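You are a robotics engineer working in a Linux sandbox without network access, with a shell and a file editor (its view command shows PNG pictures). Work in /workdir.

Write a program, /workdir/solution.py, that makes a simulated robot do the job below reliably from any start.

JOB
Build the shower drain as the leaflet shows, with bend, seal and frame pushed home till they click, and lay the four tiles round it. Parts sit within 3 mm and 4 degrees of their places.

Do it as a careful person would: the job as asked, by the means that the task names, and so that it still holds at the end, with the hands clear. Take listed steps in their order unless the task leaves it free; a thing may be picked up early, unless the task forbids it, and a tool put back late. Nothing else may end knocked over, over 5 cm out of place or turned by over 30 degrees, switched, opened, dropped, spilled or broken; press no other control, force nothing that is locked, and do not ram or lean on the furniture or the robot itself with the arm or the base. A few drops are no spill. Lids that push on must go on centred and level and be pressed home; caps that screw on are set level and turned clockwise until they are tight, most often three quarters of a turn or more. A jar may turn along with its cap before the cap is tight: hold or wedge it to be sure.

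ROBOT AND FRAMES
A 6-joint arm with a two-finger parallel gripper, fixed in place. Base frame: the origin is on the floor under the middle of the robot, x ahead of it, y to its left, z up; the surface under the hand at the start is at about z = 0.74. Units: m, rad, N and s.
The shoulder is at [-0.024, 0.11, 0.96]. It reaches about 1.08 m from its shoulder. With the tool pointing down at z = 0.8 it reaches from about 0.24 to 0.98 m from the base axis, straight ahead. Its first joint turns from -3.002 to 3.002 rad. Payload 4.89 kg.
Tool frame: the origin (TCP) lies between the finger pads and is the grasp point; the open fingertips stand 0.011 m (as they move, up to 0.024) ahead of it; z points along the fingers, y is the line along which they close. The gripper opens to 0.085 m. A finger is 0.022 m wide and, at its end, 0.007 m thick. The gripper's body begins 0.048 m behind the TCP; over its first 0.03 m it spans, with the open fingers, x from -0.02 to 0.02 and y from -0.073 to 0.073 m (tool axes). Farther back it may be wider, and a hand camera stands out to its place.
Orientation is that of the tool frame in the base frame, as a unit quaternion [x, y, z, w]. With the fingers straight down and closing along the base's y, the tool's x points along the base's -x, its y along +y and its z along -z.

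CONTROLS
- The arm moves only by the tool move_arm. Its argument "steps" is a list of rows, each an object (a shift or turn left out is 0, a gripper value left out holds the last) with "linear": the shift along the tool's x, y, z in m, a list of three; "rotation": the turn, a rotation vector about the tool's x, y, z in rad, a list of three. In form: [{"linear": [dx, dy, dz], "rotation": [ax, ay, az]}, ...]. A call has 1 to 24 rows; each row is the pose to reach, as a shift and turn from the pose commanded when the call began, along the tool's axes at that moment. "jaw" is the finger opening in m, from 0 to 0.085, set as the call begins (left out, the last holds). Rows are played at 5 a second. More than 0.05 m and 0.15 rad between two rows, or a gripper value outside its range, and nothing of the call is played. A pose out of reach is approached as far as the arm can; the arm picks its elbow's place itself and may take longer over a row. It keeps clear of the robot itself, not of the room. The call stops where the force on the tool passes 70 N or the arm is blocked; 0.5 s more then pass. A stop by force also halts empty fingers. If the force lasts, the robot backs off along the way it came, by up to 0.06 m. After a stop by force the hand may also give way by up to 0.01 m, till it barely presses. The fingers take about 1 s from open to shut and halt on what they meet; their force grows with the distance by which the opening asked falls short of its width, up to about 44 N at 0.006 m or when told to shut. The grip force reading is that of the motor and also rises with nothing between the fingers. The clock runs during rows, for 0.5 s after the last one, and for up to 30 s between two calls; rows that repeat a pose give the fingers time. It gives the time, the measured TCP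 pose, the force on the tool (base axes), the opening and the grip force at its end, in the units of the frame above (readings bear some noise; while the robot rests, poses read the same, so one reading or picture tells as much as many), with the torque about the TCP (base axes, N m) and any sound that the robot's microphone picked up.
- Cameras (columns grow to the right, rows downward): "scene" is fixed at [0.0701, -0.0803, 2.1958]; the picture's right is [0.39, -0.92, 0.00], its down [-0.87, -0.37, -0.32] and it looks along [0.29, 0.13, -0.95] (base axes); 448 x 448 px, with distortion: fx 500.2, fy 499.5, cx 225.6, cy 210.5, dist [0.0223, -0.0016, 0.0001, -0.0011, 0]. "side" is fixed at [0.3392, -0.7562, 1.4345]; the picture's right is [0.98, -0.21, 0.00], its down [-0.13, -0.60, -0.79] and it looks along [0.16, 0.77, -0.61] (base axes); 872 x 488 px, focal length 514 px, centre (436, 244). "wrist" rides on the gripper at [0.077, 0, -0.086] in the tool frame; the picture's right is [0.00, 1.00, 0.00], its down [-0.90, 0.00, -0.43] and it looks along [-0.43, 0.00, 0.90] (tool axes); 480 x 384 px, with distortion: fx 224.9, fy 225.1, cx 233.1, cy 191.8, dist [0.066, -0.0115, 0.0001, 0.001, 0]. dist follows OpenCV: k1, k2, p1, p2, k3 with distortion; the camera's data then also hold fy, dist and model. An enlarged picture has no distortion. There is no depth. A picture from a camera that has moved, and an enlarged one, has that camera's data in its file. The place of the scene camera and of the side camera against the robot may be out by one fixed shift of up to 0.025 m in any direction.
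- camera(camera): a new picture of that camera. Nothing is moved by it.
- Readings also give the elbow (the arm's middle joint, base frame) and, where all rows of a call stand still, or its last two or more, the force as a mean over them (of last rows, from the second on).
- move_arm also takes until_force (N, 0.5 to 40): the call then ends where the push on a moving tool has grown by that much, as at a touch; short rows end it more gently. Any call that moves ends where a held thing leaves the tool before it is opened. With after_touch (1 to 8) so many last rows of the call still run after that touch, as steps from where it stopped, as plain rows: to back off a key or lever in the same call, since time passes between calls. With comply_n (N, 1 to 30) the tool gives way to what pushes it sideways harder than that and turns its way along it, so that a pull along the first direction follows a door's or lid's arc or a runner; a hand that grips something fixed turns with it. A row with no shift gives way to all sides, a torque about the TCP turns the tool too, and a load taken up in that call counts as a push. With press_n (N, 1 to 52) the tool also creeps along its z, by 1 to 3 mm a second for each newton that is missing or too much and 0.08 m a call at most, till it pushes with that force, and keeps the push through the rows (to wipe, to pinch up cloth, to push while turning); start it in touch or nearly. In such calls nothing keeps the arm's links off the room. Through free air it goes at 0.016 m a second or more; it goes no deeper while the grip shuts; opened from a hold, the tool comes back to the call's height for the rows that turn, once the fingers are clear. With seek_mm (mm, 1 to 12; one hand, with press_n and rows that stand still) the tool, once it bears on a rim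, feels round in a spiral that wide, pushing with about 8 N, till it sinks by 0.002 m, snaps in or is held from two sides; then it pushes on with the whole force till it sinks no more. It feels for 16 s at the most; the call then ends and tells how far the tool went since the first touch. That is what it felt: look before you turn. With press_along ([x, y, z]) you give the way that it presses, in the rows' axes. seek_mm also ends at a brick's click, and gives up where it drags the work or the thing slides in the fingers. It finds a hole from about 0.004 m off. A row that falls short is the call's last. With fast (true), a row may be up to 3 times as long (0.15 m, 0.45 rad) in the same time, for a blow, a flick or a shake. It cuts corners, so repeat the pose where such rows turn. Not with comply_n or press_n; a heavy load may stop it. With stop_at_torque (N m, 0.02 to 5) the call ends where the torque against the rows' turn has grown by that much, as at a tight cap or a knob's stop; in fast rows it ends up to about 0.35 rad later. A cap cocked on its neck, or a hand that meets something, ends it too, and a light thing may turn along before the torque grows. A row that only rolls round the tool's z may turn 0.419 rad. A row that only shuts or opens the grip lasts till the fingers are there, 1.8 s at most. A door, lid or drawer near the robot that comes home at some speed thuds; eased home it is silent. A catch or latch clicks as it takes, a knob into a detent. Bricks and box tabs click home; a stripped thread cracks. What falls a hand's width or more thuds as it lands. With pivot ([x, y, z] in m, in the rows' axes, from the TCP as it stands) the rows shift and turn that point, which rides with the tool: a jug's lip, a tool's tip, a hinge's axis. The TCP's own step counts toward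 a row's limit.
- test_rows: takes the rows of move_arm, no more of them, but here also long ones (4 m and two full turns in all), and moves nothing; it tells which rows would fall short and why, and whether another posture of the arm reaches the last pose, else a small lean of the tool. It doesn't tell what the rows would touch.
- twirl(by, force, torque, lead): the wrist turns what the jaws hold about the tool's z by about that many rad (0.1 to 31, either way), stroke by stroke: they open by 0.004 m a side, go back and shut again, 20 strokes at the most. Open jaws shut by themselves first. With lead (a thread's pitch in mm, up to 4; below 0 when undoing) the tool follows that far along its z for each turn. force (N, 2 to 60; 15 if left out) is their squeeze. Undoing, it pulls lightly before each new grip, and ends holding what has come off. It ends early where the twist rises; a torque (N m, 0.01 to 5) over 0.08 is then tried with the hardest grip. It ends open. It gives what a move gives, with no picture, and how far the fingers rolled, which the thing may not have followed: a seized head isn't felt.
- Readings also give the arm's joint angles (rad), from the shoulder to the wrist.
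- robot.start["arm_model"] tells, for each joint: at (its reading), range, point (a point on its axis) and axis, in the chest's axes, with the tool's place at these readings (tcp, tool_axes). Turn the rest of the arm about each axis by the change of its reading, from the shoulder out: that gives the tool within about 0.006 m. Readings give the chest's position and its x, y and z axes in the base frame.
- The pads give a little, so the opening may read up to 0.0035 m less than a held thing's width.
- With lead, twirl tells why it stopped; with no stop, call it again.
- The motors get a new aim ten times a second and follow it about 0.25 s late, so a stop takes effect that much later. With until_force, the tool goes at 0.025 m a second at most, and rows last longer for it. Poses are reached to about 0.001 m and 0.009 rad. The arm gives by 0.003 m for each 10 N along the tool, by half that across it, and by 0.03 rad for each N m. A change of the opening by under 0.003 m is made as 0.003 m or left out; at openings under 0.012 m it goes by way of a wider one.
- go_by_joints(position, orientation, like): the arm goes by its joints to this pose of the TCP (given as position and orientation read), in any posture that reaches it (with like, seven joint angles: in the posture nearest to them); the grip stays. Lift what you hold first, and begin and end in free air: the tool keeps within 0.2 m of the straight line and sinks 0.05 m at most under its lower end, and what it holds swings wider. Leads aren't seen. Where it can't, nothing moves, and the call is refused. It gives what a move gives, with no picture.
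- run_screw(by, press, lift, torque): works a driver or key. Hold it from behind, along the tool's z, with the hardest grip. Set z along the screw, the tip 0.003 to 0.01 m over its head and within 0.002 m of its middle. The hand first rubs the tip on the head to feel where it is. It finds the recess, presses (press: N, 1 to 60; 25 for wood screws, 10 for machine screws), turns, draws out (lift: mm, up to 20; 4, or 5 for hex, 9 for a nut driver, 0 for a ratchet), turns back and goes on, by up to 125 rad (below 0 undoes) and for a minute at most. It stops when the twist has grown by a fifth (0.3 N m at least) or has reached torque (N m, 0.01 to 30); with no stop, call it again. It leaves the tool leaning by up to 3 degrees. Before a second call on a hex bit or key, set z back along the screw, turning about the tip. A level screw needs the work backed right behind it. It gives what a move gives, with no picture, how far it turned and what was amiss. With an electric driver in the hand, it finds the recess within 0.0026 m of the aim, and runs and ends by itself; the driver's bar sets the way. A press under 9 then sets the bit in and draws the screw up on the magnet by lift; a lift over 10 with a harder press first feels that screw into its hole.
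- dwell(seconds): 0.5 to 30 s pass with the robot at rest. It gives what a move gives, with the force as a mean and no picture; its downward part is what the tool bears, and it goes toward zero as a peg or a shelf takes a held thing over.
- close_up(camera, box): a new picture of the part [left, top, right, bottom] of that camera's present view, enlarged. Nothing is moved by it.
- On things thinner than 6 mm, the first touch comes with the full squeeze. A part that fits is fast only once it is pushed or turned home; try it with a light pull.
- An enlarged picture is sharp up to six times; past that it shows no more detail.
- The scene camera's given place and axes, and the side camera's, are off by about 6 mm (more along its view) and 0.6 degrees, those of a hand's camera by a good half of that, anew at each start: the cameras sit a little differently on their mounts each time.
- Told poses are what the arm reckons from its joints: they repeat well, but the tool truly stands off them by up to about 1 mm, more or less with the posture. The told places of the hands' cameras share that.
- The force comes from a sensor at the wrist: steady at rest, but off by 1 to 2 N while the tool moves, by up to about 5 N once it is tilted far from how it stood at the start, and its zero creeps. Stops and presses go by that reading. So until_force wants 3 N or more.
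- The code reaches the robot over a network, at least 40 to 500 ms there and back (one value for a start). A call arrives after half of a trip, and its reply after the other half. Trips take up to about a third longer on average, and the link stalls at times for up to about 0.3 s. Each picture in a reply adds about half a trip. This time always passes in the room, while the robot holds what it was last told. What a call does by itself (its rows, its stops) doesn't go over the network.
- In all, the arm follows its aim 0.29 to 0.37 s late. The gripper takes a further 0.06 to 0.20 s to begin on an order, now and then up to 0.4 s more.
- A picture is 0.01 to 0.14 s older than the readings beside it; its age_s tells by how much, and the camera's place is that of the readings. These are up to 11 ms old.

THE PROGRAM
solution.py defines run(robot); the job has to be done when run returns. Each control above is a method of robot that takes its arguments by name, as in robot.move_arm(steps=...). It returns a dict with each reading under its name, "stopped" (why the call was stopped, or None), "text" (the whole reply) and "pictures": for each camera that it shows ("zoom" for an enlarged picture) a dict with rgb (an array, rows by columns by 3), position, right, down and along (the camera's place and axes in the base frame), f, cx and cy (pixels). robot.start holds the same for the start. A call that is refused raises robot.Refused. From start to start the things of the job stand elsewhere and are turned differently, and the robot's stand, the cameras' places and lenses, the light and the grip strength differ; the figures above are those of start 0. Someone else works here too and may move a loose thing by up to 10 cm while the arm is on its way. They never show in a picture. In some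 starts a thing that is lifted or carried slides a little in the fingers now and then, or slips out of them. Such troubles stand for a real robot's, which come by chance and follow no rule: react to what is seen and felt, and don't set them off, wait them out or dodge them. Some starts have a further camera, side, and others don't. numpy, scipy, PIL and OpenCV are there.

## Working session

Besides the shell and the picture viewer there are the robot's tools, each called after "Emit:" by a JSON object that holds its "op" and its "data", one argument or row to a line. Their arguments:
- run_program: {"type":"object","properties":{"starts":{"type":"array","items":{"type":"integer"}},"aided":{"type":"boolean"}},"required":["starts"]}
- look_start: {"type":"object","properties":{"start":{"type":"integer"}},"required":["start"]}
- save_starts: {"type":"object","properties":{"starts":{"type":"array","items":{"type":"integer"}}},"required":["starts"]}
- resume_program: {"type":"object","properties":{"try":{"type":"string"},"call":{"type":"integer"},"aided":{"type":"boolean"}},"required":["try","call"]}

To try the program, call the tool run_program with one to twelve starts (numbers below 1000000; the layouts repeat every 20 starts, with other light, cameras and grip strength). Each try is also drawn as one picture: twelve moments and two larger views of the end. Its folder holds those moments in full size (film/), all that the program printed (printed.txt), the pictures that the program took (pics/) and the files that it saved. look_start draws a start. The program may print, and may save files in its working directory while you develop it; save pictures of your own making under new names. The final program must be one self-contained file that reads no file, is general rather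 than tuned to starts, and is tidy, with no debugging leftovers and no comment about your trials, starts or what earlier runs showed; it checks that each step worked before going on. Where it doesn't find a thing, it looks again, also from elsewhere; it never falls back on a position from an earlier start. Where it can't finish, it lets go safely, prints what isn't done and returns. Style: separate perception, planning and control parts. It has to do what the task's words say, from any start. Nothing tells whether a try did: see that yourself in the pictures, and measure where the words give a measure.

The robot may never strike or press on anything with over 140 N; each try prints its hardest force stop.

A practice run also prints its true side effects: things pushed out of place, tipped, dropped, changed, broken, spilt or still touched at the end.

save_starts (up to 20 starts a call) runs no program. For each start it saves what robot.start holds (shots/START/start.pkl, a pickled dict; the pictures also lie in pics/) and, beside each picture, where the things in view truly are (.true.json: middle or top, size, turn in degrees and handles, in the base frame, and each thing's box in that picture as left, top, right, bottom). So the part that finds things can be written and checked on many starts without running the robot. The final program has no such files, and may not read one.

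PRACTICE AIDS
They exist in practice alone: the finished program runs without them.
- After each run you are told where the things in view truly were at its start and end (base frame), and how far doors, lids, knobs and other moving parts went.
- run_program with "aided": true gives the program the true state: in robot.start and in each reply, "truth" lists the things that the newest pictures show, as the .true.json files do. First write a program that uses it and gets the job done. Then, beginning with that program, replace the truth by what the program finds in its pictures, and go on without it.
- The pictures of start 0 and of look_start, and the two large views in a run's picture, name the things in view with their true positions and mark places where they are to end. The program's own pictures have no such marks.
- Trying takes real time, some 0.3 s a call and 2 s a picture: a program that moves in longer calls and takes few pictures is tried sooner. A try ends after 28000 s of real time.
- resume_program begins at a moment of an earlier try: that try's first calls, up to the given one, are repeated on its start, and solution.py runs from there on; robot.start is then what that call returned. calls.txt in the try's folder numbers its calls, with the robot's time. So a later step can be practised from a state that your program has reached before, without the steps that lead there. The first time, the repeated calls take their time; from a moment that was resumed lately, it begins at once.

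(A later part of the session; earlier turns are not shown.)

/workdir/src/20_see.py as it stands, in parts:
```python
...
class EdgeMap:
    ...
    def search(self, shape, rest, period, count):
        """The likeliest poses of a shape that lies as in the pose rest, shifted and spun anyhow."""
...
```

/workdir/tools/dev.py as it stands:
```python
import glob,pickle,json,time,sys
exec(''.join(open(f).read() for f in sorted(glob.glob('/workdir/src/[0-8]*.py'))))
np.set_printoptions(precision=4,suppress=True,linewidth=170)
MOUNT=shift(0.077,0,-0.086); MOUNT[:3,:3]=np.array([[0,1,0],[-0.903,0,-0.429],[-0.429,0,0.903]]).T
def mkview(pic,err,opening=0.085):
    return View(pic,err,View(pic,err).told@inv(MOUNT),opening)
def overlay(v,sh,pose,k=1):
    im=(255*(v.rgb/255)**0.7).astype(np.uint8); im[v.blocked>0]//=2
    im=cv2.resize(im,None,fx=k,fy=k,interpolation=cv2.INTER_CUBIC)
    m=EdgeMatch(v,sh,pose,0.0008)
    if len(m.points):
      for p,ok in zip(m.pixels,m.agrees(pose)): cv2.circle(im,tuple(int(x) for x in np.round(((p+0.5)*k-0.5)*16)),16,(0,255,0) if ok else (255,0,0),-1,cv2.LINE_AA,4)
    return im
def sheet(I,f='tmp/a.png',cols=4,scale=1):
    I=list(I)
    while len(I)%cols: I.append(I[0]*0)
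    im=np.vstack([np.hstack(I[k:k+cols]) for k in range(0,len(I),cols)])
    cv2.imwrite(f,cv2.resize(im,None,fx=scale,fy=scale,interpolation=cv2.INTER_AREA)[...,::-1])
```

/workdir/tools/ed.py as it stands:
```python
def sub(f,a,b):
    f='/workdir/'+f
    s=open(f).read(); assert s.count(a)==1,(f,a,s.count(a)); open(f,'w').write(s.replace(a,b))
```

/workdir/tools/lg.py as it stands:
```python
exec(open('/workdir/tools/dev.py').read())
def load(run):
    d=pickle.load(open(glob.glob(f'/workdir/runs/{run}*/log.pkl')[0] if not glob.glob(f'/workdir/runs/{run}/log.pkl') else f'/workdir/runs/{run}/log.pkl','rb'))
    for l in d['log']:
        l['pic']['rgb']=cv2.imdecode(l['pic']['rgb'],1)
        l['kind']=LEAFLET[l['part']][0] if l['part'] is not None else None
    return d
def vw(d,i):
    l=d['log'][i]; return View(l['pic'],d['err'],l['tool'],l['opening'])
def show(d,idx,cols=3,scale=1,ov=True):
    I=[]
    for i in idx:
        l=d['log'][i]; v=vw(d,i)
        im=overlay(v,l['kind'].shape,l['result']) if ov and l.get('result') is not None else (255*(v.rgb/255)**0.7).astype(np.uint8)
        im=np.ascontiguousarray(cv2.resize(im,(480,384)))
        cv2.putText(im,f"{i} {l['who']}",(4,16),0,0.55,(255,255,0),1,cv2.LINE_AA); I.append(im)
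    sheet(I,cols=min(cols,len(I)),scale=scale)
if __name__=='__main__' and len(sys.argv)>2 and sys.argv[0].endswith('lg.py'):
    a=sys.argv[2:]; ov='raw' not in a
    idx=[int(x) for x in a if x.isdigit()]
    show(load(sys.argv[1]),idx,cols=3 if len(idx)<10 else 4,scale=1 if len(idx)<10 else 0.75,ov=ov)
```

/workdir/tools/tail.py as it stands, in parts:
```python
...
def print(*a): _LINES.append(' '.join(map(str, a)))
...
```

Emit:
{"op": "run_program", "data": {
  "starts": [1,2,3,4,5,6,7,8],
  "aided": true
}}

```text
start 1: the program ran to its end; ended at 670 s after 349 calls; force stops 0; side effects: none; picture: runs/011_start1/film.png
truly, at the start (base frame, m): trap cup middle [0.705, -0.243, 0.772], turned 29.0 degrees; dip tube middle [0.557, -0.344, 0.761], turned -128.0 degrees; hair sieve middle [0.698, -0.365, 0.746], turned 167.0 degrees; drain grate middle [0.407, -0.404, 0.76], turned -89.0 degrees; blue floor tile middle [0.487, 0.419, 0.745], turned 8.0 degrees; white floor tile middle [0.417, 0.047, 0.745], turned 64.0 degrees; blue floor tile middle [0.451, 0.258, 0.745], turned 68.0 degrees; white floor tile middle [0.632, 0.284, 0.745], turned 93.0 degrees; waste bend middle [0.571, 0.576, 0.765], turned 17.0 degrees; lip seal middle [0.36, -0.108, 0.746], turned 76.0 degrees; drain frame middle [0.548, -0.202, 0.76], turned -106.0 degrees; shower drain leaflet middle [0.888, -0.019, 0.873], turned -91.0 degrees
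truly, at the end (base frame, m):

start 2: the program ran to its end; ended at 447 s after 249 calls; force stops 0; side effects: none; picture: runs/011_start2/film.png
truly, at the start (base frame, m): trap cup middle [0.786, -0.48, 0.772], turned 78.0 degrees; dip tube middle [0.466, -0.215, 0.761], turned 133.0 degrees; hair sieve middle [0.75, -0.269, 0.746], turned -163.0 degrees; drain grate middle [0.504, -0.393, 0.76], turned -70.0 degrees; blue floor tile middle [0.595, 0.444, 0.745], turned -8.0 degrees; white floor tile middle [0.528, 0.246, 0.745], turned 20.0 degrees; blue floor tile middle [0.736, 0.26, 0.745], turned 113.0 degrees; white floor tile middle [0.584, 0.361, 0.745], turned -3.0 degrees; waste bend middle [0.634, 0.541, 0.765], turned 48.0 degrees; lip seal middle [0.5, 0.104, 0.746], turned -16.0 degrees; drain frame middle [0.525, -0.044, 0.76], turned 105.0 degrees
truly, at the end (base frame, m): trap cup middle [0.781, 0.027, 0.793], turned 109.0 degrees; dip tube middle [0.78, 0.027, 0.792], turned 164.0 degrees; hair sieve middle [0.78, 0.027, 0.819], turned -134.0 degrees; drain grate middle [0.78, 0.026, 0.83], turned -90.0 degrees; blue floor tile middle [0.702, 0.054, 0.827], turned -90.0 degrees; white floor tile middle [0.807, 0.105, 0.827], turned 0.0 degrees; blue floor tile middle [0.858, 0.0, 0.827], turned 90.0 degrees; white floor tile middle [0.754, -0.052, 0.827], turned 0.0 degrees; waste bend middle [0.797, -0.149, 0.776], turned 1.0 degrees; lip seal middle [0.78, 0.027, 0.816], turned -13.0 degrees; drain frame middle [0.78, 0.027, 0.812], turned 90.0 degrees; shower drain leaflet middle [1.031, 0.031, 0.873], turned -90.0 degrees
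truly, parts that move: panel lift winch crank turns from 0 (shut) to 4320 (open) degrees: -0 at the start, -0 to -0 on the way, -0 at the end

start 3: the program ran to its end; ended at 517 s after 284 calls; force stops 0; side effects: none; picture: runs/011_start3/film.png
truly, at the start (base frame, m): trap cup middle [0.505, -0.748, 0.772], turned -84.0 degrees; dip tube middle [0.522, -0.624, 0.761], turned -32.0 degrees; hair sieve middle [0.473, -0.562, 0.746], turned 129.0 degrees; drain grate middle [0.183, -0.66, 0.76], turned -110.0 degrees; blue floor tile middle [0.896, -0.129, 0.745], turned -53.0 degrees; white floor tile middle [0.623, -0.167, 0.745], turned 139.0 degrees; blue floor tile middle [0.46, -0.26, 0.745], turned -146.0 degrees; white floor tile middle [0.767, -0.299, 0.745], turned -67.0 degrees; waste bend middle [0.931, -0.013, 0.765], turned 0.0 degrees; lip seal middle [0.383, -0.447, 0.746], turned -4.0 degrees; drain frame middle [0.232, -0.392, 0.76], turned 105.0 degrees; grate rest middle [0.183, -0.66, 0.749], turned -110.0 degrees
truly, at the end (base frame, m): trap cup middle [0.642, -0.463, 0.793], turned -69.0 degrees; dip tube middle [0.641, -0.462, 0.792], turned 2.0 degrees; hair sieve middle [0.641, -0.462, 0.819], turned 143.0 degrees; drain grate middle [0.641, -0.463, 0.83], turned -134.0 degrees; blue floor tile middle [0.604, -0.388, 0.827], turned -135.0 degrees; white floor tile middle [0.716, -0.425, 0.827], turned 135.0 degrees; blue floor tile middle [0.678, -0.536, 0.827], turned -135.0 degrees; white floor tile middle [0.568, -0.499, 0.827], turned -45.0 degrees; waste bend middle [0.529, -0.599, 0.776], turned -44.0 degrees; lip seal middle [0.641, -0.462, 0.816], turned 10.0 degrees; drain frame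 middle [0.641, -0.462, 0.812], turned 136.0 degrees; shower drain leaflet middle [0.808, -0.683, 0.873], turned -132.0 degrees
truly, parts that move: panel lift winch crank turns from 0 (shut) to 4320 (open) degrees: -0 at the start, -0 to -0 on the way, -0 at the end

start 4: the program ran to its end; ended at 279 s after 139 calls; force stops 0; side effects: fd cup is still touched; picture: runs/011_start4/film.png
truly, at the start (base frame, m): trap cup middle [0.751, -0.355, 0.772], turned 162.0 degrees; dip tube middle [0.627, -0.449, 0.761], turned -101.0 degrees; hair sieve middle [0.424, 0.049, 0.746], turned -110.0 degrees; drain grate middle [0.396, -0.345, 0.76], turned -96.0 degrees; blue floor tile middle [0.318, 0.34, 0.745], turned -120.0 degrees; white floor tile middle [0.528, 0.291, 0.745], turned 0.0 degrees; blue floor tile middle [0.548, 0.204, 0.745], turned 0.0 degrees; white floor tile middle [0.538, 0.365, 0.745], turned 177.0 degrees; waste bend middle [0.473, 0.572, 0.765], turned 67.0 degrees; lip seal middle [0.361, -0.114, 0.746], turned 69.0 degrees; drain frame middle [0.598, -0.214, 0.76], turned 28.0 degrees
truly, at the end (base frame, m): trap cup middle [0.368, -0.181, 0.773], turned -169.0 degrees; dip tube middle [0.627, -0.449, 0.761], turned -101.0 degrees; hair sieve middle [0.424, 0.049, 0.746], turned -110.0 degrees; drain grate middle [0.396, -0.345, 0.76], turned -96.0 degrees; blue floor tile middle [0.318, 0.34, 0.745], turned -120.0 degrees; white floor tile middle [0.528, 0.291, 0.745], turned 0.0 degrees; blue floor tile middle [0.548, 0.204, 0.745], turned 0.0 degrees; white floor tile middle [0.538, 0.365, 0.745], turned 177.0 degrees; waste bend middle [0.648, -0.149, 0.776], turned 6.0 degrees; lip seal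 middle [0.63, 0.027, 0.816], turned 100.0 degrees; drain frame middle [0.63, 0.027, 0.812], turned 89.0 degrees; grate rest middle [0.396, -0.345, 0.749], turned -96.0 degrees; rose cover middle [0.468, -0.545, 0.745], turned -90.0 degrees
truly, parts that move: panel lift winch crank turns from 0 (shut) to 4320 (open) degrees: -0 at the start, -0 to -0 on the way, -0 at the end
EXCEPTION

start 5: the program ran to its end; ended at 418 s after 236 calls; force stops 1, the hardest at 70 N; side effects: none; picture: runs/011_start5/film.png
truly, at the start (base frame, m): trap cup middle [0.269, -0.207, 0.772], turned -147.0 degrees; dip tube middle [0.527, -0.363, 0.761], turned -80.0 degrees; hair sieve middle [0.743, -0.181, 0.746], turned -48.0 degrees; drain grate middle [0.401, -0.383, 0.76], turned -95.0 degrees; blue floor tile middle [0.503, 0.499, 0.745], turned -6.0 degrees; white floor tile middle [0.574, 0.249, 0.745], turned -2.0 degrees; blue floor tile middle [0.399, 0.236, 0.745], turned -100.0 degrees; white floor tile middle [0.638, 0.366, 0.745], turned 36.0 degrees; waste bend middle [0.515, 0.641, 0.765], turned 39.0 degrees; lip seal middle [0.394, 0.002, 0.746], turned -31.0 degrees; drain frame middle [0.512, -0.212, 0.76], turned -108.0 degrees; shower drain leaflet middle [0.885, 0.105, 0.873], turned -92.0 degrees
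truly, at the end (base frame, m): trap cup middle [0.63, 0.077, 0.793], turned -73.0 degrees; dip tube middle [0.63, 0.077, 0.792], turned -37.0 degrees; hair sieve middle [0.631, 0.077, 0.819], turned -34.0 degrees; drain grate middle [0.631, 0.076, 0.83], turned -90.0 degrees; blue floor tile middle [0.551, 0.101, 0.827], turned -90.0 degrees; white floor tile middle [0.574, 0.249, 0.745], turned -2.0 degrees; blue floor tile middle [0.708, 0.051, 0.827], turned -90.0 degrees; white floor tile middle [0.604, -0.001, 0.827], turned 0.0 degrees; waste bend middle [0.647, -0.099, 0.776], turned 5.0 degrees; lip seal middle [0.63, 0.077, 0.816], turned -16.0 degrees; drain frame middle [0.63, 0.077, 0.812], turned -90.0 degrees; shower drain leaflet middle [0.885, 0.105, 0.873], turned -92.0 degrees
truly, parts that move: panel lift winch crank turns from 0 (shut) to 4320 (open) degrees: -0 at the start, -0 to -0 on the way, -0 at the end

start 6: the program ran to its end; ended at 581 s after 275 calls; force stops 0; side effects: none; picture: runs/011_start6/film.png
truly, at the start (base frame, m): trap cup middle [0.686, -0.251, 0.772], turned 55.0 degrees; dip tube middle [0.706, -0.476, 0.761], turned -140.0 degrees; hair sieve middle [0.782, -0.282, 0.746], turned -168.0 degrees; drain grate middle [0.553, -0.475, 0.76], turned -116.0 degrees; blue floor tile middle [0.642, 0.402, 0.745], turned 4.0 degrees; white floor tile middle [0.713, 0.17, 0.745], turned -180.0 degrees; blue floor tile middle [0.481, 0.107, 0.745], turned 19.0 degrees; white floor tile middle [0.572, 0.301, 0.745], turned -3.0 degrees; waste bend middle [0.559, 0.525, 0.765], turned 16.0 degrees; lip seal middle [0.458, -0.023, 0.746], turned -137.0 degrees; drain frame middle [0.458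, -0.247, 0.76], turned 164.0 degrees
truly, at the end (base frame, m): trap cup middle [0.73, -0.023, 0.792], turned 87.0 degrees; dip tube middle [0.731, -0.023, 0.792], turned -109.0 degrees; hair sieve middle [0.731, -0.024, 0.819], turned -138.0 degrees; drain grate middle [0.731, -0.024, 0.83], turned -90.0 degrees; blue floor tile middle [0.652, 0.003, 0.827], turned -90.0 degrees; white floor tile middle [0.705, -0.102, 0.827], turned 180.0 degrees; blue floor tile middle [0.808, -0.05, 0.827], turned 90.0 degrees; white floor tile middle [0.756, 0.055, 0.827], turned 0.0 degrees; waste bend middle [0.747, -0.199, 0.776], turned 4.0 degrees; lip seal middle [0.73, -0.023, 0.816], turned -131.0 degrees; drain frame middle [0.73, -0.023, 0.812], turned 180.0 degrees; shower drain leaflet middle [0.988, -0.056, 0.873], turned -97.0 degrees
truly, parts that move: panel lift winch crank turns from 0 (shut) to 4320 (open) degrees: -0 at the start, -0 to -0 on the way, -0 at the end

start 7: the program ran to its end; ended at 713 s after 353 calls; force stops 1, the hardest at 70 N; side effects: none; picture: runs/011_start7/film.png
truly, at the start (base frame, m): trap cup middle [0.777, -0.375, 0.772], turned -71.0 degrees; dip tube middle [0.84, -0.106, 0.761], turned -142.0 degrees; hair sieve middle [0.728, -0.205, 0.746], turned 49.0 degrees; drain grate middle [0.577, -0.376, 0.76], turned -114.0 degrees; blue floor tile middle [0.512, 0.598, 0.745], turned -82.0 degrees; white floor tile middle [0.546, 0.175, 0.745], turned -133.0 degrees; blue floor tile middle [0.855, 0.496, 0.745], turned -177.0 degrees; white floor tile middle [0.624, 0.431, 0.745], turned 3.0 degrees; waste bend middle [0.63, 0.599, 0.765], turned 56.0 degrees; lip seal middle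 [0.577, -0.05, 0.746], turned 171.0 degrees; drain frame middle [0.572, -0.199, 0.76], turned -109.0 degrees
truly, at the end (base frame, m): trap cup middle [0.78, 0.077, 0.792], turned -33.0 degrees; dip tube middle [0.78, 0.077, 0.792], turned -110.0 degrees; hair sieve middle [0.781, 0.077, 0.819], turned 79.0 degrees; drain grate middle [0.78, 0.077, 0.83], turned -93.0 degrees; blue floor tile middle [0.859, 0.052, 0.827], turned -90.0 degrees; white floor tile middle [0.725, 0.168, 0.831], turned -39.0 degrees; blue floor tile middle [0.855, 0.496, 0.745], turned -177.0 degrees; white floor tile middle [0.754, -0.002, 0.827], turned 0.0 degrees; waste bend middle [0.798, -0.099, 0.776], turned 8.0 degrees; lip seal middle [0.737, 0.283, 0.746], turned -178.0 degrees; drain frame middle [0.78, 0.077, 0.812], turned -93.0 degrees; shower drain leaflet middle [1.04, 0.101, 0.873], turned -96.0 degrees
truly, parts that move: panel lift winch crank turns from 0 (shut) to 4320 (open) degrees: -0 at the start, -0 to -0 on the way, -0 at the end

start 8: the program ran to its end; ended at 463 s after 252 calls; force stops 0; side effects: none; picture: runs/011_start8/film.png
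truly, at the start (base frame, m): trap cup middle [0.745, -0.078, 0.772], turned -51.0 degrees; dip tube middle [0.652, -0.303, 0.761], turned 171.0 degrees; hair sieve middle [0.476, 0.153, 0.746], turned 48.0 degrees; drain grate middle [0.514, -0.325, 0.76], turned -63.0 degrees; blue floor tile middle [0.578, 0.536, 0.745], turned -4.0 degrees; white floor tile middle [0.635, 0.4, 0.745], turned 5.0 degrees; blue floor tile middle [0.495, 0.305, 0.745], turned -165.0 degrees; white floor tile middle [0.33, 0.432, 0.745], turned -127.0 degrees; waste bend middle [0.584, 0.645, 0.765], turned 83.0 degrees; lip seal middle [0.446, 0.029, 0.746], turned -157.0 degrees; drain frame middle [0.411, -0.134, 0.76], turned -107.0 degrees; grate rest middle [0.514, -0.325, 0.749], turned -63.0 degrees; shower drain leaflet middle [0.961, 0.133, 0.873], turned -91.0 degrees
truly, at the end (base frame, m): trap cup middle [0.68, 0.127, 0.793], turned -15.0 degrees; dip tube middle [0.68, 0.128, 0.792], turned -156.0 degrees; hair sieve middle [0.68, 0.127, 0.819], turned 48.0 degrees; drain grate middle [0.681, 0.127, 0.83], turned -90.0 degrees; blue floor tile middle [0.758, 0.099, 0.827], turned -90.0 degrees; white floor tile middle [0.652, 0.048, 0.827], turned 0.0 degrees; blue floor tile middle [0.601, 0.153, 0.827], turned 90.0 degrees; white floor tile middle [0.707, 0.205, 0.827], turned -180.0 degrees; waste bend middle [0.697, -0.049, 0.776], turned 6.0 degrees; lip seal middle [0.68, 0.127, 0.816], turned -146.0 degrees; drain frame middle [0.68, 0.127, 0.812], turned -90.0 degrees; shower drain leaflet middle [0.961, 0.133, 0.873], turned -91.0 degrees
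```

```bash
cd /workdir; ls runs | tail -9; for s in 1 4; do echo == $s; cut -c1-210 runs/011_start$s/log.txt | grep -v 'touch$' | head -90; done
```

```text
010_start0
011_start1
011_start2
011_start3
011_start4
011_start5
011_start6
011_start7
011_start8
== 1
  33.7 #20 p9 measure_board  True (630.3 26.9 822.4 h-89.9 t0.0) [ 1.3  2.  -2.1 -7.9  8.4  2.1]
  52.3 #34 p16 take_stock  bend(548.0 568.5 765.4 h-118.1 t0.0) seal(360.1 -108.8 740.4 h-0.0 t0.0) frame(547.8 -201.8 740.4 h73.7 t0.0) trap cup(706.0 -242.4 740.4 h-0.2 t0.0) dip tube(557.8 -344.3 740.4 h2.8 
  88.3 #37 p17 look_closely trap cup True (705.7 -243.7 740.3 h-2.1 t0.0) [0.81] [([0.705, -0.243, 0.772], 29.0, 0)]
bend: the fingers closed to 0 mm, not 10 mm
  98.2 #44 p18 look_closely trap cup False (705.7 -243.7 740.3 h-2.1 t0.0) [0.86] [([0.638, -0.228, 0.772], 30.0, 0)]
 100.4 #46 p19 look_around trap cup True (638.4 -229.0 740.4 h0.0 t0.0) [0.93, 0.52, 0.46] [([0.638, -0.228, 0.772], 30.0, 0)]
 103.0 #48 p20 look_closely trap cup True (638.4 -229.1 740.3 h1.7 t0.0) [0.82] [([0.638, -0.228, 0.772], 30.0, 0)]
 116.5   #55 feel [0.6084, -0.4356, 0.8374] F[1.1, -0.3, -0.1] w0.0/38  row 9: the held thing left the tool
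 116.5 #55 p20 set_aside trap cup raised (638.5 -229.2 760.2 h1.7 t0.1) [] 
bend: it slipped out of the fingers
 121.7 #58 p21 look_closely seal True (359.8 -109.6 740.4 h-0.1 t0.0) [0.62] [([0.36, -0.108, 0.746], 76.0, 0)]
 132.4 #64 p22 check_hold seal moved [ 0.6 -0.4 -1.1] [-0.8  0.5  0. ] [0.7] w9.0 [0.6304 0.0262 0.8655] [([0.631, 0.027, 0.864], 106.0, 0)]
 138.3 #69 p23 inspect seal None (1.0 -0.1 1.8 h0.0 t0.9) [0.75, 0.72] [([0.63, 0.027, 0.817], 105.0, 0)]
 148.4   #73 press_home [0.6308, 0.0275, 0.8386] F[-11.4, 3.8, 50.5] w67.5/20 snap 
 150.8   #74 press_home [0.6309, 0.0269, 0.8402] F[0.3, -0.6, 4.1] w63.4/4  row 3: the held thing left the tool
 153.4 #77 p24 inspect seal None (0.3 -0.8 0.9 h-0.0 t0.3) [0.85, 0.83] [([0.63, 0.027, 0.816], 105.0, 0)]
 156.3 #79 p25 look_closely frame True (548.1 -202.3 740.6 h73.5 t0.0) [0.9] [([0.548, -0.202, 0.76], -106.0, 0)]
 166.4 #85 p26 check_hold frame moved [ 0.3 -0.2 -0.2] [ 0.4 -0.   0.1] [0.61] w23.7 [0.6304 0.027  0.8663] [([0.631, 0.027, 0.864], -91.0, 2)]
 182.0 #95 p27 inspect frame None (0.7 -0.1 1.5 h-0.4 t0.1) [0.96, 0.59] [([0.63, 0.027, 0.813], -90.0, 0)]
 190.7   #99 press_home [0.6306, 0.0271, 0.841] F[-10.9, 1.4, 50.4] w68.5/22 snap 
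 193.3   #100 press_home [0.631, 0.0271, 0.8428] F[1.0, -0.4, 2.0] w63.7/1  row 3: the held thing left the tool
 195.9 #103 p28 inspect frame None (0.4 -0.4 0.4 h-0.4 t0.4) [0.93, 0.93] [([0.63, 0.027, 0.812], -90.0, 0)]
 199.8 #105 p29 look_closely trap cup False (608.0 -435.7 766.4 h1.7 t0.1) [0.23] [([0.612, -0.44, 0.772], 20.0, 0)]
 202.0 #107 p30 look_around trap cup True (612.6 -440.3 740.4 h-1.6 t0.0) [0.88, 0.39, 0.38] [([0.612, -0.44, 0.772], 20.0, 0)]
 204.5 #109 p31 look_closely trap cup True (612.3 -440.8 740.3 h3.9 t0.0) [0.84] [([0.612, -0.44, 0.772], 20.0, 0)]
 215.3 #115 p32 check_hold trap cup moved [-0.3 -0.8  0.8] [-0.6 -0.3  0. ] [0.88] w9.9 [0.6307 0.0262 0.8778] [([0.63, 0.027, 0.878], 61.0, 0)]
 224.6 #120 p33 inspect trap cup None (1.0 1.8 -1.9 h0.0 t2.4) [0.92, 0.92] [([0.63, 0.027, 0.792], 61.0, 1)]
 228.1 #122 p34 look_closely dip tube True (557.3 -345.0 740.3 h-1.0 t0.0) [0.99] [([0.557, -0.344, 0.761], -128.0, 0)]
 239.4 #128 p35 check_hold dip tube moved [ 0.3 -0.8  0.7] [-0.2  0.1  0. ] [0.93] w54.1 [0.6304 0.027  0.867 ] [([0.63, 0.028, 0.867], -97.0, 0)]
 246.6 #133 p36 inspect dip tube None (0.4 0.1 -1.8 h0.0 t0.5) [0.91, 0.64] [([0.63, 0.028, 0.792], -95.0, 1)]
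 250.1 #135 p37 look_closely sieve True (698.1 -365.5 740.4 h0.0 t0.0) [0.97] [([0.698, -0.365, 0.746], 167.0, 0)]
 259.7   #140 travel [0.6568, -0.1197, 0.8861] F[0.2, -0.8, 0.5] w0.0/35 thud row 9: the held thing left the tool
sieve: it slipped out of the fingers
 263.6 #143 p38 look_closely sieve False (656.4 -120.5 740.4 h0.0 t0.0) [0.6] [([0.698, -0.365, 0.746], 167.0, 0)]
 265.8 #145 p39 look_around sieve True (671.6 -156.7 740.4 h-0.0 t0.0) [0.91] [([0.698, -0.365, 0.746], 167.0, 0)]
 268.3 #147 p40 look_closely sieve False (671.6 -156.7 740.4 h-0.0 t0.0) [0.46] [([0.698, -0.365, 0.746], 167.0, 0)]
 289.9 #163 p48 take_stock  bend(548.3 568.8 765.4 h-118.1 t0.0) sieve(670.8 -155.0 740.4 h-0.0 t0.0) grate(407.9 -403.9 758.4 h90.7 t0.0) blue tile(450.0 257.9 740.4 h68.4 t0.0) blue tile(486.2 418.9 740.3 h7.
 317.8 #166 p49 look_closely sieve False (670.8 -155.0 740.4 h-0.0 t0.0) [0.4] [([0.698, -0.365, 0.746], 167.0, 0)]
 320.0 #168 p50 look_around sieve True (671.0 -153.3 740.4 h0.0 t0.0) [0.83] [([0.698, -0.365, 0.746], 167.0, 0)]
 322.3 #170 p51 look_closely sieve False (671.0 -153.3 740.4 h0.0 t0.0) [0.44] [([0.698, -0.365, 0.746], 167.0, 0)]
 339.3 #184 p58 take_stock  bend(548.0 568.8 765.4 h-118.0 t0.0) sieve(675.0 -154.4 740.4 h-0.0 t0.0) grate(407.6 -403.9 758.4 h90.7 t0.0) blue tile(487.6 419.3 740.4 h8.0 t0.0) blue tile(451.0 257.7 740.3 h68.
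 362.3 #186 p59 look_closely sieve False (675.0 -154.4 740.4 h-0.0 t0.0) [0.42] [([0.698, -0.365, 0.746], 167.0, 0)]
 364.5 #188 p60 look_around sieve True (671.2 -153.2 740.4 h-0.0 t0.0) [0.81] [([0.698, -0.365, 0.746], 167.0, 0)]
 366.8 #190 p61 look_closely sieve False (671.2 -153.2 740.4 h-0.0 t0.0) [0.42] [([0.698, -0.365, 0.746], 167.0, 0)]
 387.8 #206 p69 take_stock  bend(547.7 569.0 765.4 h-118.4 t0.0) sieve(673.2 -152.2 740.4 h-0.0 t0.0) grate(408.0 -403.8 758.4 h90.8 t0.0) blue tile(486.6 419.4 740.4 h7.8 t0.0) blue tile(451.3 257.7 740.3 h68.
 414.6 #209 p70 look_closely sieve False (673.2 -152.2 740.4 h-0.0 t0.0) [0.42] [([0.698, -0.365, 0.746], 167.0, 0)]
 416.7 #211 p71 look_around sieve True (670.8 -153.2 740.4 h0.0 t0.0) [0.97] [([0.698, -0.365, 0.746], 167.0, 0)]
 419.1 #213 p72 look_closely sieve False (670.8 -153.2 740.4 h0.0 t0.0) [0.43] [([0.698, -0.365, 0.746], 167.0, 0)]
sieve: it was not found
 424.4 #216 p73 look_closely grate True (407.6 -404.6 758.4 h90.8 t0.0) [0.98, 0.4] [([0.407, -0.404, 0.76], -89.0, 0)]
 435.5 #222 p74 check_hold grate moved [-0.  -0.9  0.2] [-0.   0.4 -0.1] [0.98] w12.2 [0.6302 0.0256 0.8646] [([0.407, -0.404, 0.76], -89.0, 0)]
 446.7 #229 p75 inspect grate None (1.1 0.4 -0.1 h179.6 t0.6) [1.0, 0.96] [([0.407, -0.404, 0.76], -89.0, 0)]
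 450.3 #231 p76 look_closely blue tile True (487.3 418.5 740.4 h7.8 t0.0) [0.93] [([0.487, 0.419, 0.745], 8.0, 0), ([0.451, 0.258, 0.745], 68.0, 0)]
 463.1 #237 p77 check_hold blue tile moved [-0.4  0.2  1.9] [-0.   0.8  0.2] [1.0] w49.9 [7.232e-01 3.000e-04 8.661e-01] [([0.487, 0.419, 0.745], 8.0, 0), ([0.451, 0.258, 0.745], 68.0, 0)]
 480.1 #247 p78 inspect blue tile None (-0.7 0.6 0.0 h0.0 t0.0) [0.89, 0.23] [([0.487, 0.419, 0.745], 8.0, 0), ([0.451, 0.258, 0.745], 68.0, 0)]
 483.8 #249 p79 look_closely blue tile True (451.4 257.1 740.3 h68.0 t0.0) [0.92] [([0.487, 0.419, 0.745], 8.0, 0), ([0.451, 0.258, 0.745], 68.0, 0)]
 494.9 #255 p80 check_hold blue tile moved [0.2 0.1 0.6] [-0.  -0.1 -0.1] [0.92] w49.9 [0.5385 0.0532 0.867 ] [([0.487, 0.419, 0.745], 8.0, 0), ([0.451, 0.258, 0.745], 68.0, 0)]
 512.3 #265 p81 inspect blue tile None (-0.4 -0.5 -0.0 h-0.3 t0.0) [0.83, 0.14] [([0.487, 0.419, 0.745], 8.0, 0), ([0.451, 0.258, 0.745], 68.0, 0)]
 516.5 #267 p82 look_closely white tile True (633.0 284.1 740.2 h93.2 t0.0) [1.0] [([0.417, 0.047, 0.745], 64.0, 0), ([0.632, 0.284, 0.745], 93.0, 0)]
 529.1 #273 p83 check_hold white tile moved [ 0.5 -0.2 -0.8] [0.2 3.9 0.3] [0.77] w49.9 [ 0.6026 -0.0655  0.8692] [([0.417, 0.047, 0.745], 64.0, 0), ([0.632, 0.284, 0.745], 93.0, 0)]
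 546.1 #283 p84 inspect white tile None (1.8 -0.1 -0.1 h-0.2 t0.0) [0.9, 0.13] [([0.417, 0.047, 0.745], 64.0, 0), ([0.632, 0.284, 0.745], 93.0, 0)]
 548.9 #285 p85 look_closely white tile True (417.8 46.5 740.2 h64.1 t0.0) [0.93] [([0.417, 0.047, 0.745], 64.0, 0), ([0.632, 0.284, 0.745], 93.0, 0)]
 560.4   #290 travel [0.5744, 0.094, 0.8866] F[0.2, -0.1, 1.0] w12.5/1  row 14: the held thing left the tool
white tile: it slipped out of the fingers
 564.1 #293 p86 look_closely white tile False (574.2 93.8 740.4 h0.0 t0.0) [] [([0.417, 0.047, 0.745], 64.0, 0), ([0.632, 0.284, 0.745], 93.0, 0)]
 566.4 #295 p87 look_around white tile False (574.2 93.8 740.4 h0.0 t0.0) [0.6, 0.52, 0.49] [([0.417, 0.047, 0.745], 64.0, 0), ([0.632, 0.284, 0.745], 93.0, 0)]
 592.0 #313 p95 take_stock  bend(548.1 568.9 765.4 h-118.4 t0.0) sieve(670.9 -154.9 740.4 h0.0 t0.0) white tile(280.3 684.8 740.4 h0.1 t0.0)
 611.9 #316 p96 look_closely white tile False (280.3 684.8 740.4 h0.1 t0.0) [0.39] [([0.417, 0.047, 0.745], 64.0, 0), ([0.632, 0.284, 0.745], 93.0, 0)]
 614.2 #318 p97 look_around white tile False (280.3 684.8 740.4 h0.1 t0.0) [0.46, 0.33] [([0.417, 0.047, 0.745], 64.0, 0), ([0.632, 0.284, 0.745], 93.0, 0)]
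 630.6 #332 p104 take_stock  bend(548.2 569.3 765.4 h-118.2 t0.0) sieve(674.5 -154.4 740.4 h-0.0 t0.0) white tileNone
 658.7 #348 p112 take_stock  bend(547.7 569.0 765.4 h-118.6 t0.0) sieve(671.8 -155.4 740.4 h0.0 t0.0) white tileNone
white tile: it was not found
real 620 s cpu 133 s
== 4
  33.7 #20 p9 measure_board  True (630.3 27.4 822.1 h-90.0 t0.0) [ 1.8 -4.5  1.9 -6.9  1.3  2.1]
  53.7 #35 p16 take_stock  bend(463.2 549.0 765.2 h-68.3 t0.0) seal(360.9 -114.1 740.1 h-0.0 t0.0) frame(598.1 -215.0 740.2 h29.3 t0.0) trap cup(752.0 -354.9 740.1 h0.0 t0.0) dip tube(627.2 -449.8 740.1 h-3.9 t
  90.3 #38 p17 look_closely frame True (598.3 -214.1 740.2 h27.9 t0.0) [0.97, 0.22] [([0.598, -0.214, 0.76], 28.0, 0)]
 107.8 #46 p17 set_aside frame None (368.0 -500.0 740.1 h27.9 t0.0) [] 
 117.0 #50 p18 look_closely bend True (463.4 549.3 765.2 h-68.4 t0.0) [0.83, 0.26] [([0.473, 0.572, 0.765], 67.0, 90)]
 133.3 #58 p19 check_hold bend moved [ 0.6 -0.7  0.2] [-1.1  1.3  0.4] [0.82] w49.7 [ 0.6497 -0.1841  0.8765] [([0.649, -0.184, 0.877], 37.0, 90)]
 139.4 #62 p20 check_hold bend moved [ 0.1 -0.2  0.2] [ 0.4 -1.  -0.4] [0.83] w49.7 [ 0.6481 -0.1836  0.7761] [([0.647, -0.184, 0.776], 52.0, 91)]
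 146.9   #65 fit_bend [0.6301, -0.1146, 0.7861] F[-2.2, -41.2, -4.7] w49.7/42 snap 
 153.0 #70 p21 inspect bend None (-0.6 0.2 -0.1 h-0.1 t0.8) [0.77, 0.4] [([0.648, -0.149, 0.776], 6.0, 90)]
 156.3 #72 p22 look_closely seal True (361.1 -114.5 740.1 h-0.0 t0.0) [0.66] [([0.361, -0.114, 0.746], 69.0, 0)]
 167.5 #78 p23 check_hold seal moved [-0.7 -0.2  1.5] [-0.1 -0.6 -0. ] [0.71] w8.8 [0.6299 0.0281 0.8619] [([0.63, 0.027, 0.863], 100.0, 0)]
 173.7 #83 p24 inspect seal None (1.4 0.2 7.0 h120.0 t1.7) [0.82, 0.78] [([0.63, 0.027, 0.817], 99.0, 0)]
 184.7   #87 press_home [0.6306, 0.0275, 0.8385] F[-12.5, 2.8, 49.7] w67.9/20 snap 
 186.6   #88 press_home [0.6306, 0.0274, 0.84] F[-0.2, 0.7, 0.8] w63.7/0  row 3: the held thing left the tool
 189.2 #91 p25 inspect seal None (-0.4 -0.8 1.0 h-0.0 t0.2) [0.76, 0.58] [([0.63, 0.027, 0.816], 100.0, 0)]
 193.5 #93 p26 look_closely frame True (368.0 -499.1 740.5 h28.3 t0.0) [0.92] [([0.367, -0.5, 0.76], 28.0, 0)]
 205.4 #99 p27 check_hold frame moved [ 0.2 -0.3 -0. ] [0.3 0.2 0.2] [0.85] w23.4 [0.6306 0.0276 0.8662] [([0.631, 0.027, 0.866], 90.0, 0)]
 227.7 #113 p28 inspect frame None (0.2 -0.3 1.5 h178.9 t0.1) [0.89, 0.89] [([0.63, 0.027, 0.813], 89.0, 0)]
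 236.3   #117 press_home [0.6305, 0.0277, 0.8409] F[-12.1, 2.3, 49.6] w67.5/22 snap 
 239.5   #119 press_home [0.6306, 0.027, 0.8517] F[-0.4, 0.1, -0.6] w61.9/0  row 1: the held thing left the tool
 242.1 #122 p29 inspect frame None (-0.1 -0.3 0.3 h178.9 t0.0) [0.89, 0.89] [([0.63, 0.027, 0.812], 89.0, 0)]
 245.6 #124 p30 look_closely trap cup True (751.4 -354.4 740.1 h-0.6 t0.0) [0.85] [([0.751, -0.355, 0.772], 162.0, 0)]
 256.4 #130 p31 check_hold trap cup moved [0. 0. 0.] [ 0. -0. -0.] [0.43] w9.5 [0.6302 0.0281 0.8795] [([0.63, 0.027, 0.873], -169.0, 0)]
trap cup: it does not sit in the fingers as it should
 278.6 #139 p31 set_aside trap cup raised (630.2 28.1 847.0 h29.8 t0.1) [] 
Traceback (most recent call last):
  File "solution.py", line 1418, in build
    self.install(part)
    ~~~~~~~~~~~~^^^^^^
  File "solution.py", line 1408, in install
    methods.get(part.kind, self.lay_tile)(part)
    ~~~~~~~~~~~~~~~~~~~~~~~~~~~~~~~~~~~~~^^^^^^
  File "solution.py", line 1351, in fit_cup
    self.lower_in(part, -0.02, 0.003)
    ~~~~~~~~~~~~~^^^^^^^^^^^^^^^^^^^^
  File "solution.py", line 1301, in lower_in
    tool = self.bring(part.seat, np.zeros(3))
  File "solution.py", line 1273, in bring
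    self.check_hold()
    ~~~~~~~~~~~~~~~^^
  File "solution.py", line 1481, in g
    r = f(self, *a, **k); return r
  File "solution.py", line 1204, in check_hold
    raise Setback('it does not sit in the fingers as it should')
<run_path>.Setback: it does not sit in the fingers as it should

During handling of the above exception, another exception occurred:

Traceback (most recent call last):
  File "solution.py", line 1504, in run
    _run(_Robot(robot))
    ~~~~^^^^^^^^^^^^^^^
  File "solution.py", line 1432, in run
    Fitter(robot).build()
    ~~~~~~~~~~~~~~~~~~~^^
  File "solution.py", line 1423, in build
    self.set_aside()
    ~~~~~~~~~~~~~~^^
  File "solution.py", line 1481, in g
    r = f(self, *a, **k); return r
  File "solution.py", line 1261, in set_aside
    raise Setback('there is no free spot to set it down')
<run_path>.Setback: there is no free spot to set it down

real 315 s cpu 37 s
```

```bash
cd /workdir; for s in 2 3 5 6 7 8; do echo == $s; cut -c1-175 runs/011_start$s/log.txt | grep -v 'touch$' | grep -v 'look_closely.*True' | grep -v 'press_home.*\(snap\|left the\)' | grep -v 'take_stock\|measure_board' | python3 -c "
import sys,re
for l in sys.stdin:
    if 'check_hold' in l:
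        m=re.search(r'moved \[(.*?)\] \[(.*?)\] \[(.*?)\]',l); a=[abs(float(x)) for x in m[1].split()]; b=[abs(float(x)) for x in m[2].split()]
        t=re.findall(r', (\d+)\)',l)
        if max(a)<1.8 and max(b)<1.8 and float(m[3].split(',')[0])>0.68 and all(x in ('0','90') for x in t): continue
    if 'inspect' in l and 'None' in l:
        m=re.search(r'\((\S+) (\S+) (\S+) h(\S+) t(\S+)\) \[([\d.]+)',l); v=[float(x) for x in m.groups()]
        if max(map(abs,v[:3]))<2 and v[4]<2.6 and v[5]>0.68: continue
    print(l.rstrip())
"; done
```

```text
== 2
 111.5   #50 fit_bend [0.7799, -0.1107, 0.7866] F[1.0, -36.6, -2.9] w49.6/47 snap
trap cup: the fingers closed to 0 mm, not 10 mm
 206.4 #110 p30 look_closely trap cup False (786.0 -480.5 740.5 h-3.7 t0.0) [0.81] [([0.824, -0.43, 0.772], 78.0, 0)]
 208.4 #112 p31 look_around trap cup True (823.7 -429.9 740.5 h-2.5 t0.0) [0.96, 0.43, 0.37, 0.23] [([0.824, -0.43, 0.772], 78.0, 0)]
 346.4 #192 p47 look_closely blue tile False (594.3 444.4 740.5 h171.8 t0.0) [0.53] [([0.595, 0.444, 0.745], -8.0, 0), ([0.858, 0.0, 0.827], 90.0, 0)]
 348.6 #194 p48 look_around blue tile True (595.1 443.5 740.5 h171.6 t0.0) [0.99, 0.61] [([0.595, 0.444, 0.745], -8.0, 0), ([0.858, 0.0, 0.827], 90.0, 0)]
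 363.1 #202 p50 check_hold blue tile moved [ 0.3  0.3 -0.4] [-0.1 -1.8  0.7] [0.75] w50.0 [0.6882 0.0534 0.8681] [([0.689, 0.054, 0.867], -90.0, 0), ([0.858, 0.0, 0.827], 90.0
real 414 s cpu 41 s
== 3
 114.2 #50 p20 set_aside sieve None (400.0 -564.0 739.5 h0.0 t0.0) []
 134.4 #60 p21 set_aside dip tube None (400.0 -676.0 739.5 h-2.9 t0.0) []
 162.7 #74 p24 check_hold bend moved [ 0.3 -0.1  0.2] [ 0.3 -1.1 -0.4] [0.85] w50.0 [ 0.504  -0.6232  0.7753] [([0.504, -0.623, 0.776], 10.0, 92)]
 170.2   #77 fit_bend [0.5445, -0.5573, 0.7859] F[-27.0, -26.6, -1.7] w49.6/46 snap
 195.7 #95 p28 inspect seal None (0.9 -0.7 5.2 h0.1 t2.5) [0.81, 0.68] [([0.641, -0.462, 0.817], 10.0, 0)]
 211.2 #104 p29 inspect seal None (-0.3 -1.6 6.6 h-0.0 t2.5) [0.82, 0.79] [([0.641, -0.462, 0.816], 10.0, 0)]
 366.5 #196 p47 check_hold blue tile moved [-0.1 -0.4 -1.6] [0.2 2.1 0.5] [0.95] w50.0 [ 0.6883 -0.5449  0.8686] [([0.896, -0.129, 0.745], -53.0, 0), ([0.689, -0.545, 0.868],
 388.8 #209 p49 look_closely blue tile False (138.0 -149.1 739.5 h89.7 t0.0) [0.41] [([0.896, -0.129, 0.745], -53.0, 0), ([0.678, -0.536, 0.827], -135.0, 0)]
 391.3 #212 p50 look_around blue tile False (138.0 -149.1 739.5 h89.7 t0.0) [0.44, 0.42] [([0.896, -0.129, 0.745], -53.0, 0), ([0.678, -0.536, 0.827], -135.0, 0)]
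 437.2 #238 p60 check_hold blue tile moved [ 0.2 -0.   2.1] [0.  0.2 0.1] [1.0] w50.0 [ 0.5953 -0.3776  0.8654] [([0.596, -0.378, 0.868], -135.0, 0), ([0.678, -0.536, 0.827],
real 473 s cpu 48 s
== 5
 110.5   #50 fit_bend [0.63, -0.0597, 0.7866] F[-0.6, -44.9, -2.0] w49.9/53 snap
 136.0 #68 p23 inspect seal None (-0.1 0.2 -0.3 h-0.1 t3.9) [0.75, 0.72] [([0.63, 0.077, 0.817], -16.0, 0)]
 151.6 #77 p24 inspect seal None (-0.3 -1.0 0.7 h-0.0 t4.2) [0.85, 0.81] [([0.63, 0.077, 0.816], -16.0, 0)]
trap cup: the fingers closed to 0 mm, not 10 mm
 202.9 #110 p30 look_closely trap cup False (267.6 -206.1 740.7 h2.8 t0.0) [0.7, 0.19] [([0.258, -0.269, 0.772], -146.0, 0)]
 205.0 #112 p31 look_around trap cup True (257.4 -269.1 740.7 h-1.9 t0.0) [0.97, 0.51, 0.44, 0.21] [([0.258, -0.269, 0.772], -146.0, 0)]
 315.2 #176 p45 check_hold blue tile moved [-0.9  0.6  2.4] [-0.   0.2 -0.1] [0.94] w49.9 [0.721  0.0512 0.8666] [([0.503, 0.499, 0.745], -6.0, 0), ([0.722, 0.052, 0.868], -90
 336.3 #188 p47 look_closely blue tile False (502.0 499.6 740.7 h173.6 t0.0) [0.59] [([0.503, 0.499, 0.745], -6.0, 0), ([0.708, 0.051, 0.827], -90.0, 0)]
 338.6 #190 p48 look_around blue tile True (502.5 499.1 740.7 h173.7 t0.0) [0.97] [([0.503, 0.499, 0.745], -6.0, 0), ([0.708, 0.051, 0.827], -90.0, 0)]
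 353.1 #198 p50 check_hold blue tile moved [ 0.8 -0.4  2.1] [ 0.   0.3 -0.1] [0.88] w49.9 [0.5368 0.1049 0.8656] [([0.538, 0.103, 0.867], -90.0, 0), ([0.708, 0.051, 0.827], -9
 370.6 #208 p51 inspect blue tile None (2.3 -1.0 -0.2 h-0.1 t0.0) [0.97, 0.14] [([0.551, 0.101, 0.827], -90.0, 0), ([0.708, 0.051, 0.827], -90.0, 0)]
white tile: the fingers met something on their way down
 416.4   #235 travel [0.5731, 0.2492, 0.799] F[-0.1, -0.2, -0.7] w62.0/0  row 6: the force on the tool passed its limit at 70 N (the readings are from after the stop)
white tile: the arm stopped in row 6: the force on the tool passed its limit at 70 N (the readings are from after the stop); the commanded pose is now the measured one
real 388 s cpu 40 s
== 6
 117.1 #45 p17 set_aside sieve None (704.0 -372.0 741.1 h-0.0 t0.0) []
 138.1 #55 p18 set_aside trap cup None (608.0 -276.0 741.1 h-1.9 t0.0) []
 174.9   #71 fit_bend [0.7298, -0.1597, 0.7873] F[-0.9, -46.0, -3.6] w49.5/50 snap
 186.0 #78 p23 look_closely seal False (458.7 -24.1 741.1 h0.0 t0.0) [0.53] [([0.458, -0.023, 0.746], -137.0, 0)]
 188.6 #80 p24 look_around seal True (457.8 -24.8 741.1 h-0.0 t0.0) [0.93] [([0.458, -0.023, 0.746], -137.0, 0)]
 191.4 #82 p25 look_closely seal False (457.8 -24.8 741.1 h-0.0 t0.0) [0.56] [([0.458, -0.023, 0.746], -137.0, 0)]
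 262.5 #111 p36 inspect seal None (0.4 -1.1 5.3 h-0.0 t2.4) [0.8, 0.61] [([0.73, -0.023, 0.817], -131.0, 0)]
 281.0 #120 p37 inspect seal None (-0.4 -1.9 7.2 h-0.2 t2.1) [0.85, 0.64] [([0.73, -0.023, 0.816], -131.0, 0)]
 356.1 #160 p44 inspect trap cup None (0.9 3.4 -1.3 h0.0 t4.3) [0.94, 0.93] [([0.731, -0.023, 0.792], 86.0, 1)]
 454.7 #211 p55 check_hold blue tile moved [-0.8  0.3  1.8] [ 0.   0.6 -0.3] [0.82] w49.9 [ 0.8218 -0.049   0.8665] [([0.642, 0.402, 0.745], 4.0, 0), ([0.823, -0.048, 0.867],
real 503 s cpu 64 s
== 7
 111.0 #46 p17 set_aside dip tube None (704.0 -308.0 741.4 h2.2 t0.0) []
 147.9   #62 fit_bend [0.7805, -0.0592, 0.7874] F[-2.3, -44.9, -4.0] w49.9/46 snap
 168.8 #75 p23 check_hold seal moved [0. 0. 0.] [-0. -0. -0.] [0.29] w8.9 [0.7802 0.0759 0.8645] [([0.781, 0.075, 0.865], -178.0, 1)]
seal: it does not sit in the fingers as it should
 178.1 #79 p23 set_aside seal None (736.0 284.0 741.4 h15.0 t0.0) []
 180.5 #81 p24 look_closely seal False (736.0 284.0 741.4 h15.0 t0.0) [0.54] [([0.737, 0.283, 0.746], -178.0, 0)]
 182.8 #83 p25 look_around seal True (737.7 281.2 741.4 h0.0 t0.0) [0.94] [([0.737, 0.283, 0.746], -178.0, 0)]
 185.4 #85 p26 look_closely seal False (737.7 281.2 741.4 h0.0 t0.0) [0.56] [([0.737, 0.283, 0.746], -178.0, 0)]
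 238.5 #105 p35 look_closely seal False (737.0 281.5 741.4 h0.0 t0.0) [0.56] [([0.737, 0.283, 0.746], -178.0, 0)]
 242.3 #108 p36 look_around seal True (737.9 281.1 741.4 h0.0 t0.0) [0.93] [([0.737, 0.283, 0.746], -178.0, 0)]
 245.0 #110 p37 look_closely seal False (737.9 281.1 741.4 h0.0 t0.0) [0.56] [([0.737, 0.283, 0.746], -178.0, 0)]
 290.6 #126 p45 look_closely seal False (737.7 282.7 741.4 h0.1 t0.0) [0.52] [([0.737, 0.283, 0.746], -178.0, 0)]
 293.0 #128 p46 look_around seal True (737.9 281.0 741.4 h-0.0 t0.0) [0.94] [([0.737, 0.283, 0.746], -178.0, 0)]
 295.7 #130 p47 look_closely seal False (737.9 281.0 741.4 h-0.0 t0.0) [0.56] [([0.737, 0.283, 0.746], -178.0, 0)]
 348.5 #148 p56 look_closely seal False (736.9 281.5 741.4 h0.0 t0.0) [0.55] [([0.737, 0.283, 0.746], -178.0, 0)]
 350.8 #150 p57 look_around seal True (737.9 281.2 741.4 h-0.0 t0.0) [0.93] [([0.737, 0.283, 0.746], -178.0, 0)]
 353.4 #152 p58 look_closely seal False (737.9 281.2 741.4 h-0.0 t0.0) [0.54] [([0.737, 0.283, 0.746], -178.0, 0)]
seal: it was not found
 376.7 #166 p61 inspect frame None (0.1 0.5 1.3 h-0.6 t0.8) [0.62, 0.58] [([0.78, 0.077, 0.813], -93.0, 0)]
trap cup: the fingers closed to 0 mm, not 10 mm
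 409.0 #184 p64 look_closely trap cup False (777.3 -376.2 741.4 h0.3 t0.0) [] [([0.786, -0.305, 0.772], -70.0, 0)]
 411.3 #186 p65 look_around trap cup True (786.1 -306.9 741.4 h1.0 t0.0) [0.88, 0.43, 0.33] [([0.786, -0.305, 0.772], -70.0, 0)]
 551.6 #263 p81 look_closely blue tile False (839.7 -70.1 741.4 h0.1 t0.0) [0.19] [([0.859, 0.052, 0.827], -90.0, 0), ([0.855, 0.496, 0.745], -177.0, 0)]
 554.1 #265 p82 look_around blue tile False (839.7 -70.1 741.4 h0.1 t0.0) [0.49] [([0.859, 0.052, 0.827], -90.0, 0), ([0.855, 0.496, 0.745], -177.0, 0)]
blue tile: it is out of reach
blue tile: it is out of reach
 643.8   #313 travel [0.7531, 0.1696, 0.887] F[-0.3, -0.8, -0.8] w13.7/1  row 18: the held thing left the tool
white tile: it slipped out of the fingers
 647.3 #316 p97 look_closely white tile False (752.8 169.5 741.4 h0.0 t0.0) [0.52, 0.33] [([0.725, 0.168, 0.831], -39.0, 9), ([0.754, -0.002, 0.827], 0.0, 0)]
 649.9 #318 p98 look_around white tile False (752.8 169.5 741.4 h0.0 t0.0) [0.55, 0.52, 0.52, 0.47] [([0.725, 0.168, 0.831], -39.0, 9), ([0.754, -0.002, 0.827], 0.0, 0)]
 711.5   #352 travel [0.7106, 0.1511, 0.8549] F[1.2, -0.2, 0.8] w62.4/0  row 5: the force on the tool passed its limit at 70 N (the readings are from after the stop)
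white tile: the arm stopped in row 5: the force on the tool passed its limit at 70 N (the readings are from after the stop); the commanded pose is now the measured one
real 656 s cpu 132 s
== 8
 103.6 #45 p17 set_aside trap cup None (720.0 -212.0 740.4 h-1.6 t0.0) []
 138.5   #61 fit_bend [0.6796, -0.009, 0.7861] F[-0.8, -38.7, -2.3] w50.0/43 snap
 147.5 #68 p22 look_closely seal False (443.9 28.6 740.4 h0.0 t0.0) [0.6] [([0.446, 0.029, 0.746], -157.0, 0)]
 149.7 #70 p23 look_around seal True (444.0 27.5 740.5 h-0.0 t0.0) [0.91] [([0.446, 0.029, 0.746], -157.0, 0)]
 168.4 #83 p26 inspect seal None (1.5 0.3 7.2 h105.1 t1.3) [0.87, 0.78] [([0.68, 0.127, 0.817], -146.0, 0)]
 201.1 #100 p29 check_hold frame moved [ 1.4 -0.9 -0.3] [0.1 0.5 0.8] [0.8] w24.1 [0.6763 0.1266 0.867 ] [([0.678, 0.127, 0.866], -91.0, 1)]
 208.6 #105 p30 inspect frame None (-1.3 -0.4 6.5 h180.0 t4.7) [0.89, 0.59] [([0.68, 0.127, 0.818], -90.0, 5)]
trap cup: the fingers closed to 0 mm, not 10 mm
 236.4 #123 p33 look_closely trap cup False (719.8 -210.2 740.4 h-3.9 t0.0) [] [([0.627, -0.218, 0.772], -46.0, 0)]
 238.4 #125 p34 look_around trap cup True (625.7 -217.7 740.4 h-0.0 t0.0) [1.0, 0.46, 0.36, 0.33] [([0.627, -0.218, 0.772], -46.0, 0)]
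 445.5 #242 p57 check_hold white tile moved [-0.3 -0.4 -1.4] [ 0.1 -1.5 -0.9] [0.64] w50.0 [0.7054 0.2189 0.8691] [([0.652, 0.048, 0.827], 0.0, 0), ([0.707, 0.218, 0.868], -18
real 413 s cpu 41 s
```

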